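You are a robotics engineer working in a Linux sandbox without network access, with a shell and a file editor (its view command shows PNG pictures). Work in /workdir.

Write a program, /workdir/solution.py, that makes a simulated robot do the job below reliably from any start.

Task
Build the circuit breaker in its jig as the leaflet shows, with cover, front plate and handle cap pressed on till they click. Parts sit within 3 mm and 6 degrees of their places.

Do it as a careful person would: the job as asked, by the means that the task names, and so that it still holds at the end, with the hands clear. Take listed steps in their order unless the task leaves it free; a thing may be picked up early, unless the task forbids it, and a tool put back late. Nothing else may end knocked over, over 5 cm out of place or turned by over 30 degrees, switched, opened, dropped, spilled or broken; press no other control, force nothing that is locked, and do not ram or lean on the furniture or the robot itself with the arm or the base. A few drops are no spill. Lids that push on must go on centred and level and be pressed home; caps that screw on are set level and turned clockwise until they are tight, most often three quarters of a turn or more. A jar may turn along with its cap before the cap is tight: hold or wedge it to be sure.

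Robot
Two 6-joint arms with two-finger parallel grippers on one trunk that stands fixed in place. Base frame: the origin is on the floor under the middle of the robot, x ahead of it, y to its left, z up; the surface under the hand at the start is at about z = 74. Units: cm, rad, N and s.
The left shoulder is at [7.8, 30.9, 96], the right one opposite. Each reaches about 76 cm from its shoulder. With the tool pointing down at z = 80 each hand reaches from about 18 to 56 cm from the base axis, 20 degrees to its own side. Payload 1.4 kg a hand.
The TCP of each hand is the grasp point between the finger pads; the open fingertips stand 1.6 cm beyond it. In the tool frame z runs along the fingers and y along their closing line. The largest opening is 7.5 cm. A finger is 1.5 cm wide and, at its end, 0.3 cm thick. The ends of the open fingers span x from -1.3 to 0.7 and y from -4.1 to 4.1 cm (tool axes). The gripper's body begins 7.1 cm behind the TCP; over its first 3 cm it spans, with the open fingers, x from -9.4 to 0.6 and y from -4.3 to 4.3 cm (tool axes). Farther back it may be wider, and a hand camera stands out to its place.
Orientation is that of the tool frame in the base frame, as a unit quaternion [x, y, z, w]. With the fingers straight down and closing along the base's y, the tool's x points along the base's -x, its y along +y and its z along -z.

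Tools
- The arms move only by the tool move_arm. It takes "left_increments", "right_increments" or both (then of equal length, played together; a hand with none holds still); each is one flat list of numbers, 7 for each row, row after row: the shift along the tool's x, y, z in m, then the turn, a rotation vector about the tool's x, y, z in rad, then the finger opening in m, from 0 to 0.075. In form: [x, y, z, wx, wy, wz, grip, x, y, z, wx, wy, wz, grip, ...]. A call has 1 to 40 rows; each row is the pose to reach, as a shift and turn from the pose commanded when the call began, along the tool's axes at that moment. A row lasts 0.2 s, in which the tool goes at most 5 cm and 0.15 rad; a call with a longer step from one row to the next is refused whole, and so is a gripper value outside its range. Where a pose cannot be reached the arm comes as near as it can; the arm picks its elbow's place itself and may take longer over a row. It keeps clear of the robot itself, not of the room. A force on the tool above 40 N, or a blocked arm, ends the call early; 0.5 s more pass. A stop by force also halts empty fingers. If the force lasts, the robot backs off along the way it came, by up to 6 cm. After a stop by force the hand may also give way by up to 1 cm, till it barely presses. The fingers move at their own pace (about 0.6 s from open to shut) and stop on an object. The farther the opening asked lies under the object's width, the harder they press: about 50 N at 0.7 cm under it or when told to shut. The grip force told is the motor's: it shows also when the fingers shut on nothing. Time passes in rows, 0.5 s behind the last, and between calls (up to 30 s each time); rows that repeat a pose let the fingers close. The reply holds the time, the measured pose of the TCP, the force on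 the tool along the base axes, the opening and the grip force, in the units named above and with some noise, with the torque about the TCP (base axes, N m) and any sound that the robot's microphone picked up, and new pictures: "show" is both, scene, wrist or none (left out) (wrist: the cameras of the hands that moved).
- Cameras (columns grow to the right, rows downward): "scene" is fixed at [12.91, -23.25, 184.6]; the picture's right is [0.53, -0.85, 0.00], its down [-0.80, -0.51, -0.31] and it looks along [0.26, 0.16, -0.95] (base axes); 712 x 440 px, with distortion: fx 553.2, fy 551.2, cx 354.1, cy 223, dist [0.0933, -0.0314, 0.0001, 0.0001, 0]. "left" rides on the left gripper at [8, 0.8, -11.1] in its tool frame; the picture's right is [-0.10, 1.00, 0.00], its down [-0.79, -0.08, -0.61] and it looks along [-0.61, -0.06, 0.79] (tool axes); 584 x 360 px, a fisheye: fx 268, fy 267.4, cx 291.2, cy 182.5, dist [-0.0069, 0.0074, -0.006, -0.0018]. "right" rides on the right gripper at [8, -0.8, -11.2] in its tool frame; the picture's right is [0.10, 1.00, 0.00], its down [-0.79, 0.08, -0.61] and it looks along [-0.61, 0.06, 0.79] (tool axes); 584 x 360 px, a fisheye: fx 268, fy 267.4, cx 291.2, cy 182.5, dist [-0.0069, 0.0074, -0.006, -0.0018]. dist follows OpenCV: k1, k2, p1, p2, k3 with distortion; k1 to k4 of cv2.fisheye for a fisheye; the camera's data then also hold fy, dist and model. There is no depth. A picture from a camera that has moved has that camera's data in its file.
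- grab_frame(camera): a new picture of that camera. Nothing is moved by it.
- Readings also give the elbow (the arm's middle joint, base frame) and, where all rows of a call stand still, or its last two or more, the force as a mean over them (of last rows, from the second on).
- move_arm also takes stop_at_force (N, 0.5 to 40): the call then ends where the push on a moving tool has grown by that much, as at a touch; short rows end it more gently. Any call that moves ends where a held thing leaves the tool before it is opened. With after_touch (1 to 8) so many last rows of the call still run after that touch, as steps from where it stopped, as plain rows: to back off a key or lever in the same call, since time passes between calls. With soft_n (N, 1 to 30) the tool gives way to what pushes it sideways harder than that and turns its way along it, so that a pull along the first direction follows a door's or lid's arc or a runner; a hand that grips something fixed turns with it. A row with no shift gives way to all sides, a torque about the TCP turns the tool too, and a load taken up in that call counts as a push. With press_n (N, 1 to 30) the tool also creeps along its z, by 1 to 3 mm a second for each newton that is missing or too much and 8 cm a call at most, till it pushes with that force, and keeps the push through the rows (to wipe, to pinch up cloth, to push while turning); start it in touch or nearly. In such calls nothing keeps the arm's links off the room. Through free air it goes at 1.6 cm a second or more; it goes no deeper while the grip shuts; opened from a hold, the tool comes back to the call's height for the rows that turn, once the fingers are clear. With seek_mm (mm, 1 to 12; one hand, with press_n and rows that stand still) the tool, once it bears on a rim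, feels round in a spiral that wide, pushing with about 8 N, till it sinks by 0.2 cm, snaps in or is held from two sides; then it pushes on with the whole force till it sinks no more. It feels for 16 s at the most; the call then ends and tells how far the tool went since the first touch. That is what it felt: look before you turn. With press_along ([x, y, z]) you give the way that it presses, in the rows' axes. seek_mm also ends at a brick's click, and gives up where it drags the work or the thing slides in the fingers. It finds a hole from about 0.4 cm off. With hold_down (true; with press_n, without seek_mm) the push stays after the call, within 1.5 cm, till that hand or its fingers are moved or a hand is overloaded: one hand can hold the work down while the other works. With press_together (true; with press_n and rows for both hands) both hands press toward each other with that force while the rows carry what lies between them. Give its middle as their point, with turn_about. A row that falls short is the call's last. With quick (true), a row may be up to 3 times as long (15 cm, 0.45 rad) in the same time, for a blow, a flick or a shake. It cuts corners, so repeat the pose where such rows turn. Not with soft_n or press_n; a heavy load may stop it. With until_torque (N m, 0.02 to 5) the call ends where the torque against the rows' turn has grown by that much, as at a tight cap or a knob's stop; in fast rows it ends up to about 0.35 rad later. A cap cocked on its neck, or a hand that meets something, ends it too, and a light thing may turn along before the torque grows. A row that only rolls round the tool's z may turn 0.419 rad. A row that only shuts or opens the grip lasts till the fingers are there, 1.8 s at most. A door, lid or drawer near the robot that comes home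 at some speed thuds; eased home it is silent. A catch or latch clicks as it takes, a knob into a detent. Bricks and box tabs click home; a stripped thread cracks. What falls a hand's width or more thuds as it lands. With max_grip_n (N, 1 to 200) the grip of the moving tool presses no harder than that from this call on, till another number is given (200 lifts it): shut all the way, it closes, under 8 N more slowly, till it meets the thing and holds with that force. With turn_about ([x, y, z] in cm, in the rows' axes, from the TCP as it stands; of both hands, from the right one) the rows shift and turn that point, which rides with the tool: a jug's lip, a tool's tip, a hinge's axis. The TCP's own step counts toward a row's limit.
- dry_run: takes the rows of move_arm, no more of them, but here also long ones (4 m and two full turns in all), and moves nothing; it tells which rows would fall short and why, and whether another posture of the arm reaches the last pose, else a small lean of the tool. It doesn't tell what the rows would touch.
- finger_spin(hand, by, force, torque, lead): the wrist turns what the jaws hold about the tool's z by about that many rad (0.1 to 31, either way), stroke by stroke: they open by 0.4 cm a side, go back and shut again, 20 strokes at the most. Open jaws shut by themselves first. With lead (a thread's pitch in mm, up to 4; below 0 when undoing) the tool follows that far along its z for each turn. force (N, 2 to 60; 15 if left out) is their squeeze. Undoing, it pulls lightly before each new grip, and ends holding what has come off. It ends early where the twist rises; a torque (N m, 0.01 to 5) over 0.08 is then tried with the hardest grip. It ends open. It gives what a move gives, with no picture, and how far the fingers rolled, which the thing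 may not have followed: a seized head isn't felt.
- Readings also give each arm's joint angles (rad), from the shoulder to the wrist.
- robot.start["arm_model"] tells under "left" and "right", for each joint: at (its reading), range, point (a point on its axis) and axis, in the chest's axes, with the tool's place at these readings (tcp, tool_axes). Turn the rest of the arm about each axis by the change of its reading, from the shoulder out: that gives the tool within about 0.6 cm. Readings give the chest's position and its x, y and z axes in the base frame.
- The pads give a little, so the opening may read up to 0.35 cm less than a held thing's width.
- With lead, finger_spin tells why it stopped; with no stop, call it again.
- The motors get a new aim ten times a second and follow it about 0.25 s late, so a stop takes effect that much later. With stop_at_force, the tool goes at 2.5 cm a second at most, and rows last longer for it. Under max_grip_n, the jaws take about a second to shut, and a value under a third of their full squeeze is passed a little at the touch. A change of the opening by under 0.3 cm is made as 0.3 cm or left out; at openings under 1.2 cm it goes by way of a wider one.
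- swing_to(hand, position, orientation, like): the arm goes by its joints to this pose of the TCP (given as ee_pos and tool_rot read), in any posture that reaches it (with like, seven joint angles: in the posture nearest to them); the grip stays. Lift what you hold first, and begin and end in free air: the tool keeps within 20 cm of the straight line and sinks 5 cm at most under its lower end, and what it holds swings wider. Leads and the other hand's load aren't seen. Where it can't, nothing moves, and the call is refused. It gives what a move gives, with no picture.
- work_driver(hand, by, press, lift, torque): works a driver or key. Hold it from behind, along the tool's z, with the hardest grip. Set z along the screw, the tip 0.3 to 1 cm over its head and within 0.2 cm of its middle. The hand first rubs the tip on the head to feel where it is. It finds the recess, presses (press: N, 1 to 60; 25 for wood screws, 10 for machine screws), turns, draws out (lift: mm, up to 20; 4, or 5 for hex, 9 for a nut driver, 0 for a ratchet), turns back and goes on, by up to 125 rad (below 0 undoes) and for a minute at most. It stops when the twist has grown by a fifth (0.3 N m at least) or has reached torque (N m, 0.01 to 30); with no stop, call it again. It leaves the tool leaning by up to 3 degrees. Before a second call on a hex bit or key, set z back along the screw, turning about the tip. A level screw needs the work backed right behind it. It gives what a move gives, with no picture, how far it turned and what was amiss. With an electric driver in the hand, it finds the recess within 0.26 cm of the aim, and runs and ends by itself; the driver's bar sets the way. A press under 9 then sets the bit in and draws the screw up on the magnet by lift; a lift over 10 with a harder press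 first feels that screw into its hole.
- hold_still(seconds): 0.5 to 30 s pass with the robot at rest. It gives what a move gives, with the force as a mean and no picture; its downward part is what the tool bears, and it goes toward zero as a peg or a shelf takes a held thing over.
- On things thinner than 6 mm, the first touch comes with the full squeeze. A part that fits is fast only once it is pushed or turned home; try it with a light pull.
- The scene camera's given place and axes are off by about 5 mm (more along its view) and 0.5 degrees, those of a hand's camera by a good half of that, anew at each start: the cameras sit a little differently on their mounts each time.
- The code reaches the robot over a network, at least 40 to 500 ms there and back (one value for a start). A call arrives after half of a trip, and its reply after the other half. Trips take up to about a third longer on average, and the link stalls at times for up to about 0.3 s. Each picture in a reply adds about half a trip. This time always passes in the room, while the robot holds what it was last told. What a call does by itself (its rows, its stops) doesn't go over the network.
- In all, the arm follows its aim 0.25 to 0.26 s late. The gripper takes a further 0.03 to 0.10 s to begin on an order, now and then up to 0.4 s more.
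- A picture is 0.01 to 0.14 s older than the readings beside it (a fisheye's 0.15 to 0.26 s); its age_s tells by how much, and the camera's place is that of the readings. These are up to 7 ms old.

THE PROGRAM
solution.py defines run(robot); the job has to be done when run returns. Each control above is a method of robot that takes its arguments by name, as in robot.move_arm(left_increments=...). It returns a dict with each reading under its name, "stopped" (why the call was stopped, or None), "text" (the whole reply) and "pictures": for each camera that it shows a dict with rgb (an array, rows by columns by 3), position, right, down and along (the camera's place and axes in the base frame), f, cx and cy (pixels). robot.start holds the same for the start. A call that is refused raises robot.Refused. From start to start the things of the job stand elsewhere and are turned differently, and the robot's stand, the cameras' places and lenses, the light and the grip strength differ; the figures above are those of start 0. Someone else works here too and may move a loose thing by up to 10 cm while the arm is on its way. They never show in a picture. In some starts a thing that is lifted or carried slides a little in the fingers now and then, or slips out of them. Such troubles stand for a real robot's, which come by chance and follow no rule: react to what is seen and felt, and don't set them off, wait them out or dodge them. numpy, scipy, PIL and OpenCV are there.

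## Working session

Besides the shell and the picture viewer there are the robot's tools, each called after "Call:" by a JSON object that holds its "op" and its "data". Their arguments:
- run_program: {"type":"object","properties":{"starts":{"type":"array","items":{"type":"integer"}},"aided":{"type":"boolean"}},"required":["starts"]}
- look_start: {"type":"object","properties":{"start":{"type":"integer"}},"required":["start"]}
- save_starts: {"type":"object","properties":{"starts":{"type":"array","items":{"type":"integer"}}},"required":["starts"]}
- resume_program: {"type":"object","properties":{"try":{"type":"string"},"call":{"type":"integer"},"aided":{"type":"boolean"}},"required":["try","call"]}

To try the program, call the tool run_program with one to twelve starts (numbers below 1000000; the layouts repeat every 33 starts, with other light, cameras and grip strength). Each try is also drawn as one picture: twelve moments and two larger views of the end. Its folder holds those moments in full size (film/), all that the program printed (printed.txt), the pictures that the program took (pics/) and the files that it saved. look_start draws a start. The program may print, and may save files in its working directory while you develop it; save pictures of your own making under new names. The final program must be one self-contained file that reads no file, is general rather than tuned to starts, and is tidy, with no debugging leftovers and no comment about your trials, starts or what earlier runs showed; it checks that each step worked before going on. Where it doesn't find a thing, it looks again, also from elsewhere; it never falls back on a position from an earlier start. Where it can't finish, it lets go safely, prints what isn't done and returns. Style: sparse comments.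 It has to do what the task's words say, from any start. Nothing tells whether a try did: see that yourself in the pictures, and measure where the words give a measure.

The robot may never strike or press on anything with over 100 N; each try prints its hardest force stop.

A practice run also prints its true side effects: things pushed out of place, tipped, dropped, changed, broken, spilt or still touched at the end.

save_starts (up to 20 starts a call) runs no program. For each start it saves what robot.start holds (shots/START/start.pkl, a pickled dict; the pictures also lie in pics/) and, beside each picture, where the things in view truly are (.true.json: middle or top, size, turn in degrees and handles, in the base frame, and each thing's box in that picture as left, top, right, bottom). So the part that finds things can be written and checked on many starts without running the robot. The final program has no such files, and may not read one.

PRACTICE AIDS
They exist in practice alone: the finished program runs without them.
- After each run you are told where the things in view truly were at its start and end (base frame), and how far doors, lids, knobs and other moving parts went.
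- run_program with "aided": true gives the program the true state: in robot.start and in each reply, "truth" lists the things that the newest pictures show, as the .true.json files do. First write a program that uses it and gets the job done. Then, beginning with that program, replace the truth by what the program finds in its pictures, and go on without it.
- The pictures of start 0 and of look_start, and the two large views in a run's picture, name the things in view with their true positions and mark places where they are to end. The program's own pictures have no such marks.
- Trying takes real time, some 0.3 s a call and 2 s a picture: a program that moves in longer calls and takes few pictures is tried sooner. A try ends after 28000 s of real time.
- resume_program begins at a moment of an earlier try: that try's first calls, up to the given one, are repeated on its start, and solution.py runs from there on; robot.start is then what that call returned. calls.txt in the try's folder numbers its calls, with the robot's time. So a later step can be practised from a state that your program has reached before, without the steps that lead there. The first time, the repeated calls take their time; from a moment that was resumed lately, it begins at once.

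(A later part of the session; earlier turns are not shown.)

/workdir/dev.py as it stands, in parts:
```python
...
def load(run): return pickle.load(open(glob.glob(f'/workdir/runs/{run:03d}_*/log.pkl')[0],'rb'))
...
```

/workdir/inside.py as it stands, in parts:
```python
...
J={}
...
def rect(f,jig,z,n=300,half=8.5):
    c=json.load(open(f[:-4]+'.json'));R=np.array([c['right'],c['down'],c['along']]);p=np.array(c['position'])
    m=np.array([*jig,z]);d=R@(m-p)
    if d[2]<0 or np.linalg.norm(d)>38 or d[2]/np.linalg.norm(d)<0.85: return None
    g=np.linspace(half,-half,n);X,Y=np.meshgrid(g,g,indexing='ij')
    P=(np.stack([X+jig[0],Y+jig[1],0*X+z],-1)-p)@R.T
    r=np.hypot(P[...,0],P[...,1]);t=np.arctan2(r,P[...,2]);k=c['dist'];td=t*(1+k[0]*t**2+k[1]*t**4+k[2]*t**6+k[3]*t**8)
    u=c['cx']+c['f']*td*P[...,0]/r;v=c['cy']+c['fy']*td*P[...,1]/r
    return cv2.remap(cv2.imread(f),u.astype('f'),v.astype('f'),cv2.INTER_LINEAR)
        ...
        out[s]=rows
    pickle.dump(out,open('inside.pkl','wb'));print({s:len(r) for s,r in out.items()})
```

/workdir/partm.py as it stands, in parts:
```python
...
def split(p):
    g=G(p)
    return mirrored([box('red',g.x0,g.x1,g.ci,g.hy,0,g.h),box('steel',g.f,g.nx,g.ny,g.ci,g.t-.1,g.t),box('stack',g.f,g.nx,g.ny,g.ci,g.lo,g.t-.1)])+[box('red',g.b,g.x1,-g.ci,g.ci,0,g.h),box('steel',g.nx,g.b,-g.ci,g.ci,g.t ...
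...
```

View /workdir/v/inside_c.png

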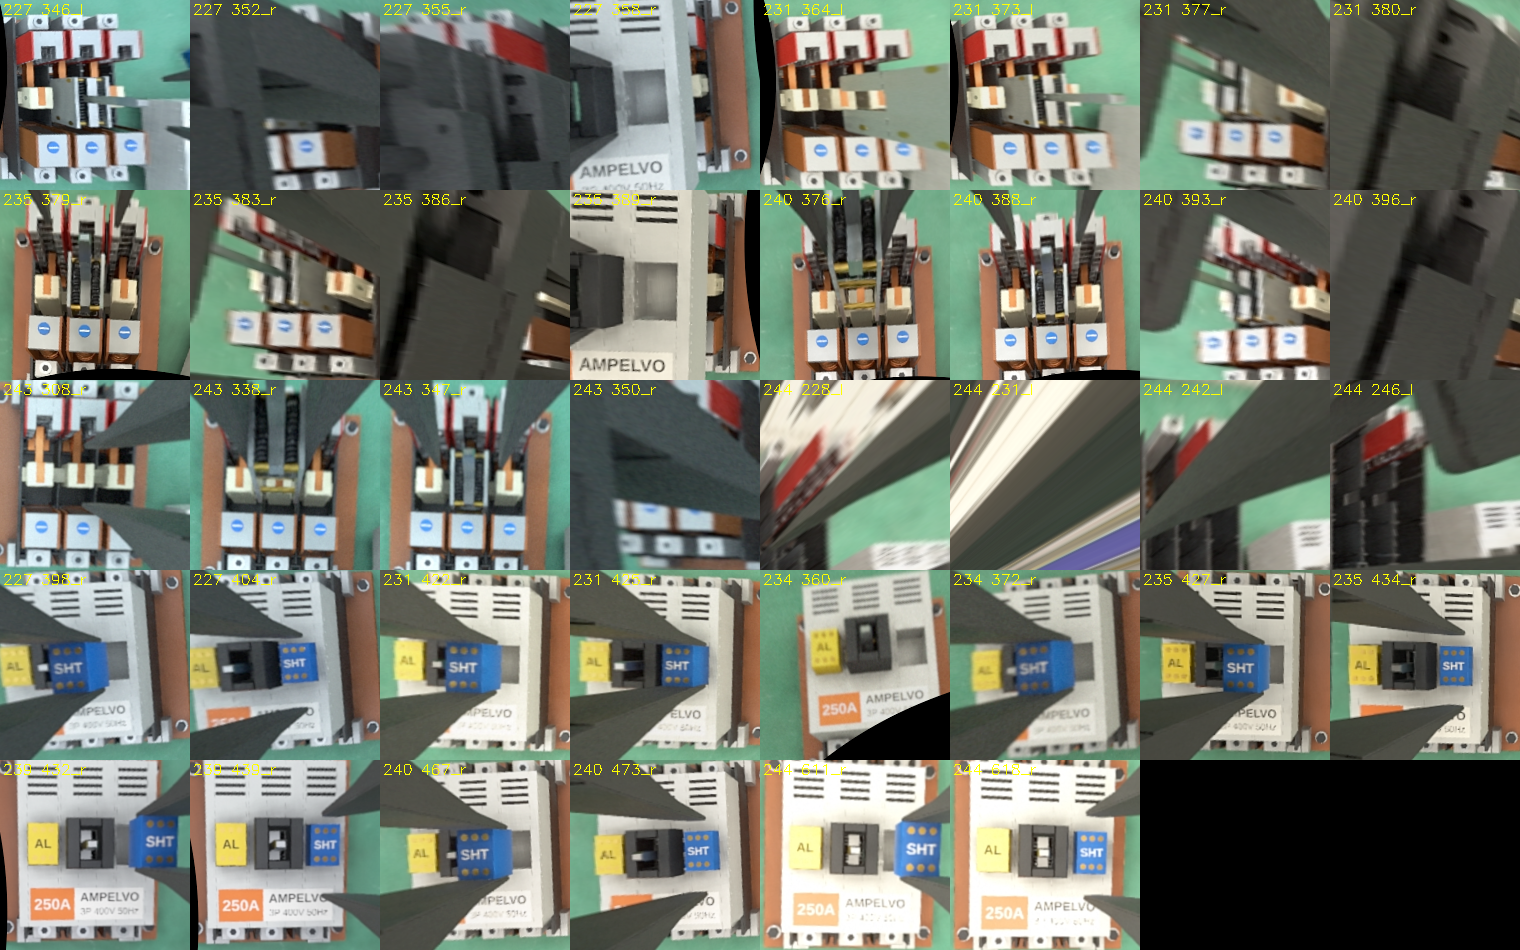

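View /workdir/v/ends.png

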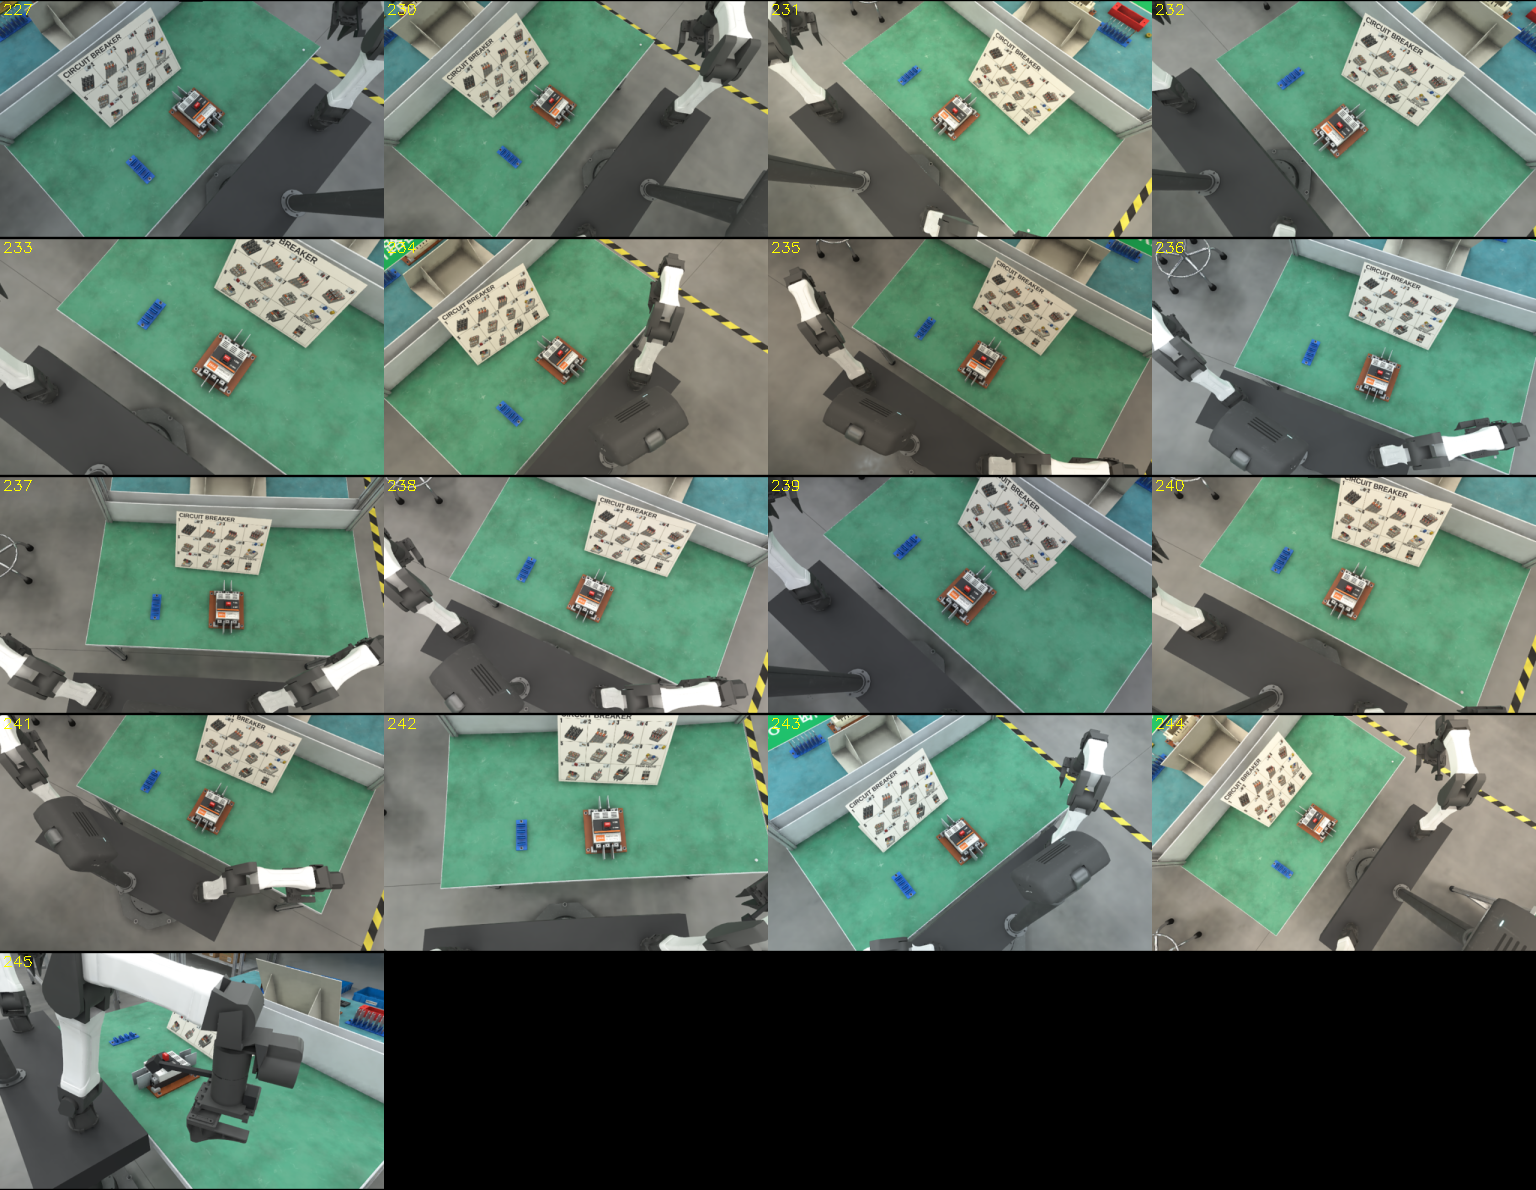

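```bash
cd /workdir && sed -n '2600,2728p' solution.py; python3 - <<'E'
import pickle,cv2,numpy as np,glob
from inside import *
o=pickle.load(open('inside.pkl','rb'))
num=lambda f:int(f.split('/')[-1].split('_')[0])
def tile(f,s,n=190):
    im=rect(f,J[s%33],79.5,n,8)
    cv2.putText(im,'%d %s'%(s,f.split('/')[-1][:5]),(2,14),0,0.5,(0,255,255),1);return im
def grid(ims,k):
    while len(ims)%k: ims.append(ims[0]*0)
    return np.vstack([np.hstack(ims[i:i+k]) for i in range(0,len(ims),k)])
ims=[tile(f,244) for f,im in o[244] if 430<num(f)<580][-14:]+[tile(f,234) for f in [f for f,im in o[234] if num(f)>372][:2]]
cv2.imwrite('v/inside_d.png',grid(ims,8))
ims=[]
for d in ('050_start230','050_start233','051_start236','051_start244'):
    c=json.load(open('runs/%s/pics/000_scene.json'%d));R=np.array([c['right'],c['down'],c['along']]);j=J[int(d[-3:])%33]
    q=R@(np.array([j[0]-2,j[1]+8,75])-c['position']);u,v=int(c['cx']+c['f']*q[0]/q[2]),int(c['cy']+c['f']*q[1]/q[2]);h=int(c['f']*30/q[2])
    for f in sorted(glob.glob('runs/%s/film/*.png'%d)):
        im=cv2.resize(cv2.getRectSubPix(cv2.resize(cv2.imread(f),(712,440)),(2*h,int(1.6*h)),(u,v)),(300,240),interpolation=cv2.INTER_CUBIC)
        cv2.putText(im,d[-3:]+' '+f.split('_')[-1][:-4],(2,14),0,0.5,(0,255,255),1);ims.append(im)
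cv2.imwrite('v/long_a.png',grid(ims[:24],6));cv2.imwrite('v/long_b.png',grid(ims[24:],6))
E
```

```text
        if not arm.held and norm((arm.tool @ held.place - seat)[:2, 3]) < 4:
            world.things.append(Thing(kind, plan.goal, world.jig, True))
            world.things[-1].home = None
        if arm.held and troubles > 1 and not world.occupant(COVER, COVER.seats[0]):
            for thing in [t for t in world.things if t.host is world.jig]:  # one of them may be in its way
                thing.home = None
        raise
    if kind.clicks and not arm.clicked:
        arm.press(apply(arm.tool @ held.place, kind.shape.centre), FIRM)
        if not arm.clicked and norm((arm.tool @ held.place - seat)[:3, 3]) > 0.8:
            raise Trouble('the %s does not click' % kind.name)
    thing, tool = let_go(world, arm, plan.goal, world.jig)
    if not thing.home:
        settle(world, plan, thing, tool, troubles < 6)
        thing.home = True


def empty_hands(world):
    for arm in world.arms:
        if arm.held:
            set_aside(world, arm)


def next_move(world, kind, seat):
    things = [t for t in world.all(kind) if t.host is not world.jig]
    if not things:
        look_everywhere(world, kind)
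        raise Trouble('no %s is to be seen' % kind.name)
    for thing in things:
        if thing.astray:
            examine_stray(world, thing)
        if not thing.sure:
            examine(world, thing)
    plan = plan_move(world, things, seat)
    if np.isinf(plan.cost):
        raise Trouble('the %s cannot be taken hold of where it lies' % kind.name, things[0].middle)
    return plan


def carry_out(world, plan, troubles):
    """Does what is left to do of a plan."""
    if not any(arm.held for arm in world.arms):
        fetch(world, plan, troubles < 2)
    if plan.onward and plan.arm.held:
        hand_over(world, plan)
    plan = plan.onward or plan
    if plan.drop is None:
        put_down(world, plan.arm, plan.goal, troubles < 2)
    else:
        insert(world, plan, troubles)
        if plan.thing.kind in ORDER[:ORDER.index(COVER)]:
            check_neighbours(world, plan.arm)


def put_right(world, troubles):
    """Looks after the parts in the jig that may not be home, and takes out one that is not. Gives that move."""
    for thing in [t for t in world.things if t.home is None]:
        recheck(world, thing)
    for thing in [t for t in world.things if not t.home] + [t for t in world.loose() if t.kind is not BARRIER and overlap(t, world.jig)]:
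        if thing.astray:
            examine_stray(world, thing)
        plan = cheapest(relay(world, thing, rest=rest) for rest in {0, rest_of(thing.kind, thing.place)})
        plan.cost += 9 * (troubles > 2 and troubles % 2)
        if plan.cost > 9:
            plan = cheapest([plan, relay(world, thing, rest=None)])
        if np.isinf(plan.cost):
            world.things.remove(thing)
            raise Trouble('the %s lies askew in the jig, out of reach of the fingers' % thing.kind.name, thing.middle)
        thing.home = None if thing.host else True
        return plan


def advance(world):
    """Brings the next part to its seat, by way of other spots on the table where need be."""
    troubles, spot, plan, left, kind = 0, None, None, len(open_steps(world)), open_steps(world)[0][0]
    for _ in range(26):
        try:
            if spot is not None:
                look_again(world, spot, kind)
                spot = None
            if not any(arm.held and arm.held.kind is BARRIER and arm.held.troubles < 2 for arm in world.arms):
                plan = None
                empty_hands(world)
                world.solve(1)
                plan = put_right(world, troubles)
                if not plan and len(open_steps(world)) < left:
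                    return
                plan = plan or next_move(world, *open_steps(world)[0])
            carry_out(world, plan, troubles)
        except Trouble as trouble:
            troubles, spot = troubles + 1, trouble.spot
            if troubles > 11:
                raise
            if plan:
                plan.shun()
            for arm in world.arms:
                if arm.held:
                    arm.held.troubles += 1
    raise Trouble('a part cannot be brought to its place')


def clear_away(world):
    for _ in range(4):
        try:
            empty_hands(world)
            for arm in world.arms:
                world.park(arm)
            return
        except Trouble as trouble:
            print('While clearing away:', trouble)


def open_steps(world):
    return [(kind, seat) for kind in ORDER for seat in kind.seats if not world.all(JIG) or not world.occupant(kind, seat)]


def run(robot):
    world = World(robot)
    try:
        take_stock(world)
        while open_steps(world):
            advance(world)
    except Trouble as trouble:
        print('Stopped: %s. Not fitted: %s.' % (trouble, ', '.join(kind.name for kind, _ in open_steps(world))))
    clear_away(world)
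    if world.doubts:
        print('Not sure: %s.' % '; '.join(world.doubts))
    elif not open_steps(world):
        print('The circuit breaker is built.')
```

View /workdir/v/inside_d.png

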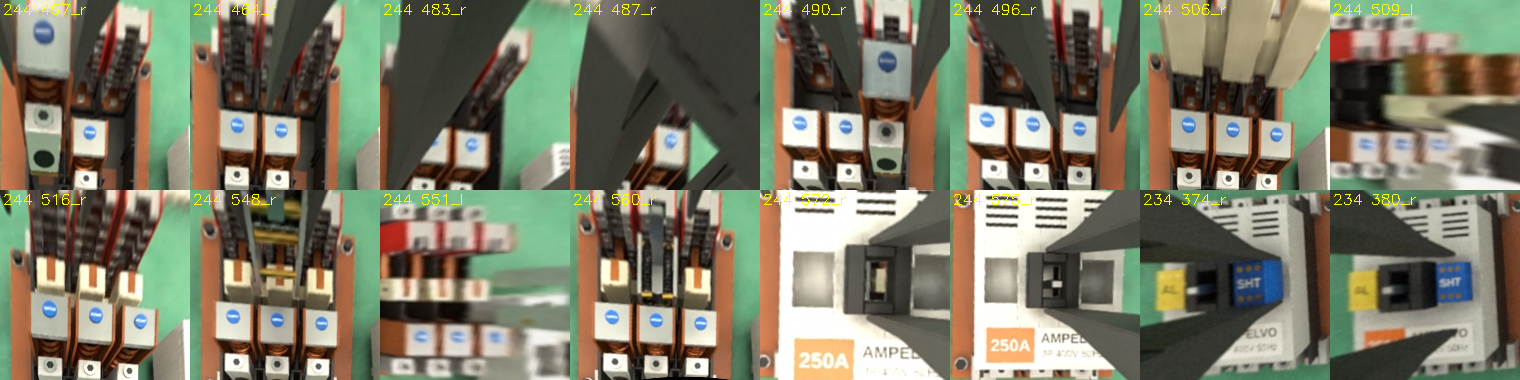

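View /workdir/v/long_a.png

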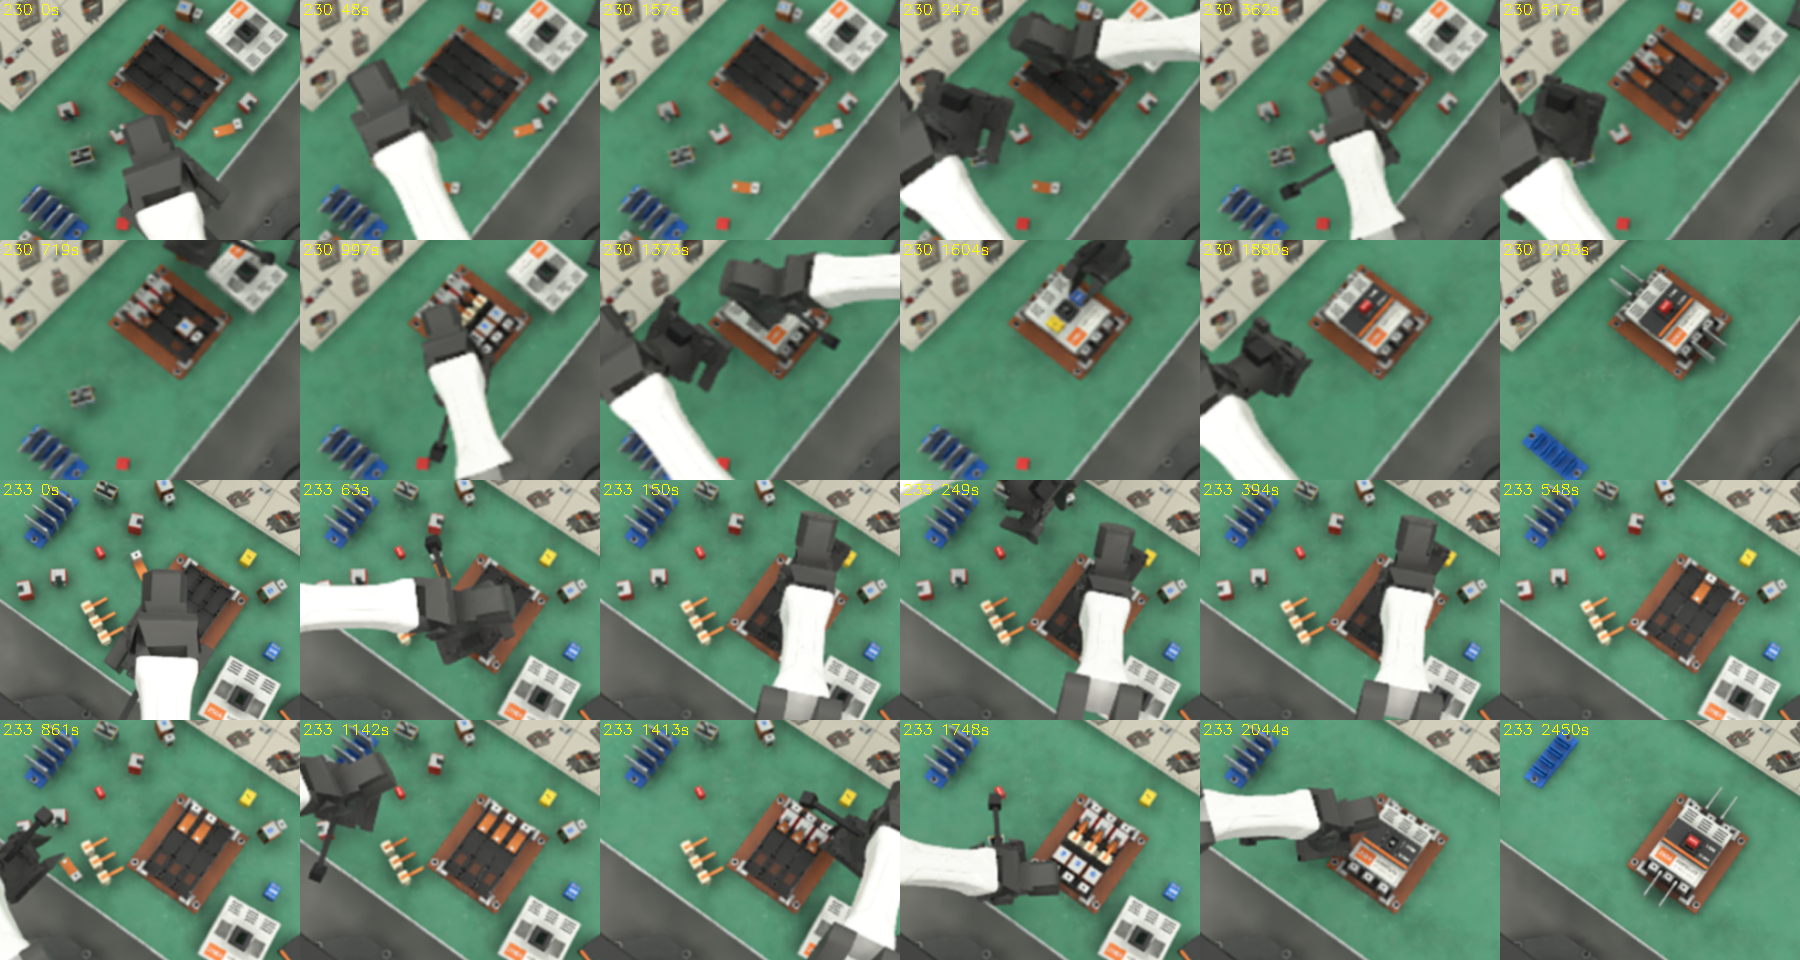

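```bash
cd /workdir && grep -n "doubts" solution.py; sed -n '/^def settle/,/^def [a-z_]*(/p' solution.py | head -50; echo ---; grep -n "^import\|^from\|print(" solution.py; grep -n -i "trial\|start [0-9]\|earlier run\|debug\|TODO\|open(\|np.load\|imread" solution.py; echo "comments: $(grep -c '  # \|^ *# ' solution.py)"; ls resume.txt 2>&1; cmp solution.py runs/051_start245/solution.py && echo "identical to the tested file"
```

```text
1008:        self.things, self.sightings, self.doubts, self.inland = [], [], [], None
2592:    world.doubts.append('the %s may not be home' % kind.name)
2725:    if world.doubts:
2726:        print('Not sure: %s.' % '; '.join(world.doubts))
def settle(world, plan, thing, tool, fussy):
    """Sees to it that a part which was let go at that pose is home."""
    arm, kind, back, opening = plan.arm, thing.kind, plan.arm.tool, plan.arm.grip
    for pushes in range(3):
        home, place = sits(world, arm, thing)
        if home and not kind.clicks:
            thing.local = place
            return
        off = np.full(6, 9) if place is None else np.abs(untwist(inv(thing.local) @ place))
        if (off > (1.2, 1.2, 3, 0.3, 0.3, 0.3)).any():
            raise Trouble('the %s is not in its place' % kind.name)
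        if norm(arm.tool - back) > 1:
            world.travel(arm, shifted(back, EZ * 2), opening)
            arm.slide(back)
        if pushes == 2 or off[:2].max() > 0.5:
            break
        push(world, arm, tool, plan.width, FIRM if kind.clicks else (8,))
        if kind.clicks and arm.clicked:
            return
    if fussy:
        take_back(world, plan, thing, place, inv(thing.place) @ tool)
        raise Trouble('the %s does not sit right' % kind.name)
    world.doubts.append('the %s may not be home' % kind.name)


def insert(world, plan, troubles):
---
1:import contextlib
2:import copy
3:import functools
4:import itertools
5:import re
7:import cv2
8:import numpy as np
9:from scipy import fft
10:from scipy.spatial import ConvexHull, cKDTree
11:from scipy.spatial.transform import Rotation
1331:def footprint(thing):
1336:    return cv2.intersectConvexConvex(footprint(a), footprint(b))[0] > 0.25 * min(cv2.contourArea(footprint(t)) for t in (a, b))
1922:    return any(not own or cv2.pointPolygonTest(footprint(own), tuple(spot[:2]), True) < -1 for spot in spots)
2709:            print('While clearing away:', trouble)
2723:        print('Stopped: %s. Not fitted: %s.' % (trouble, ', '.join(kind.name for kind, _ in open_steps(world))))
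2726:        print('Not sure: %s.' % '; '.join(world.doubts))
2728:        print('The circuit breaker is built.')
comments: 31
ls: cannot access 'resume.txt': No such file or directory
identical to the tested file
```

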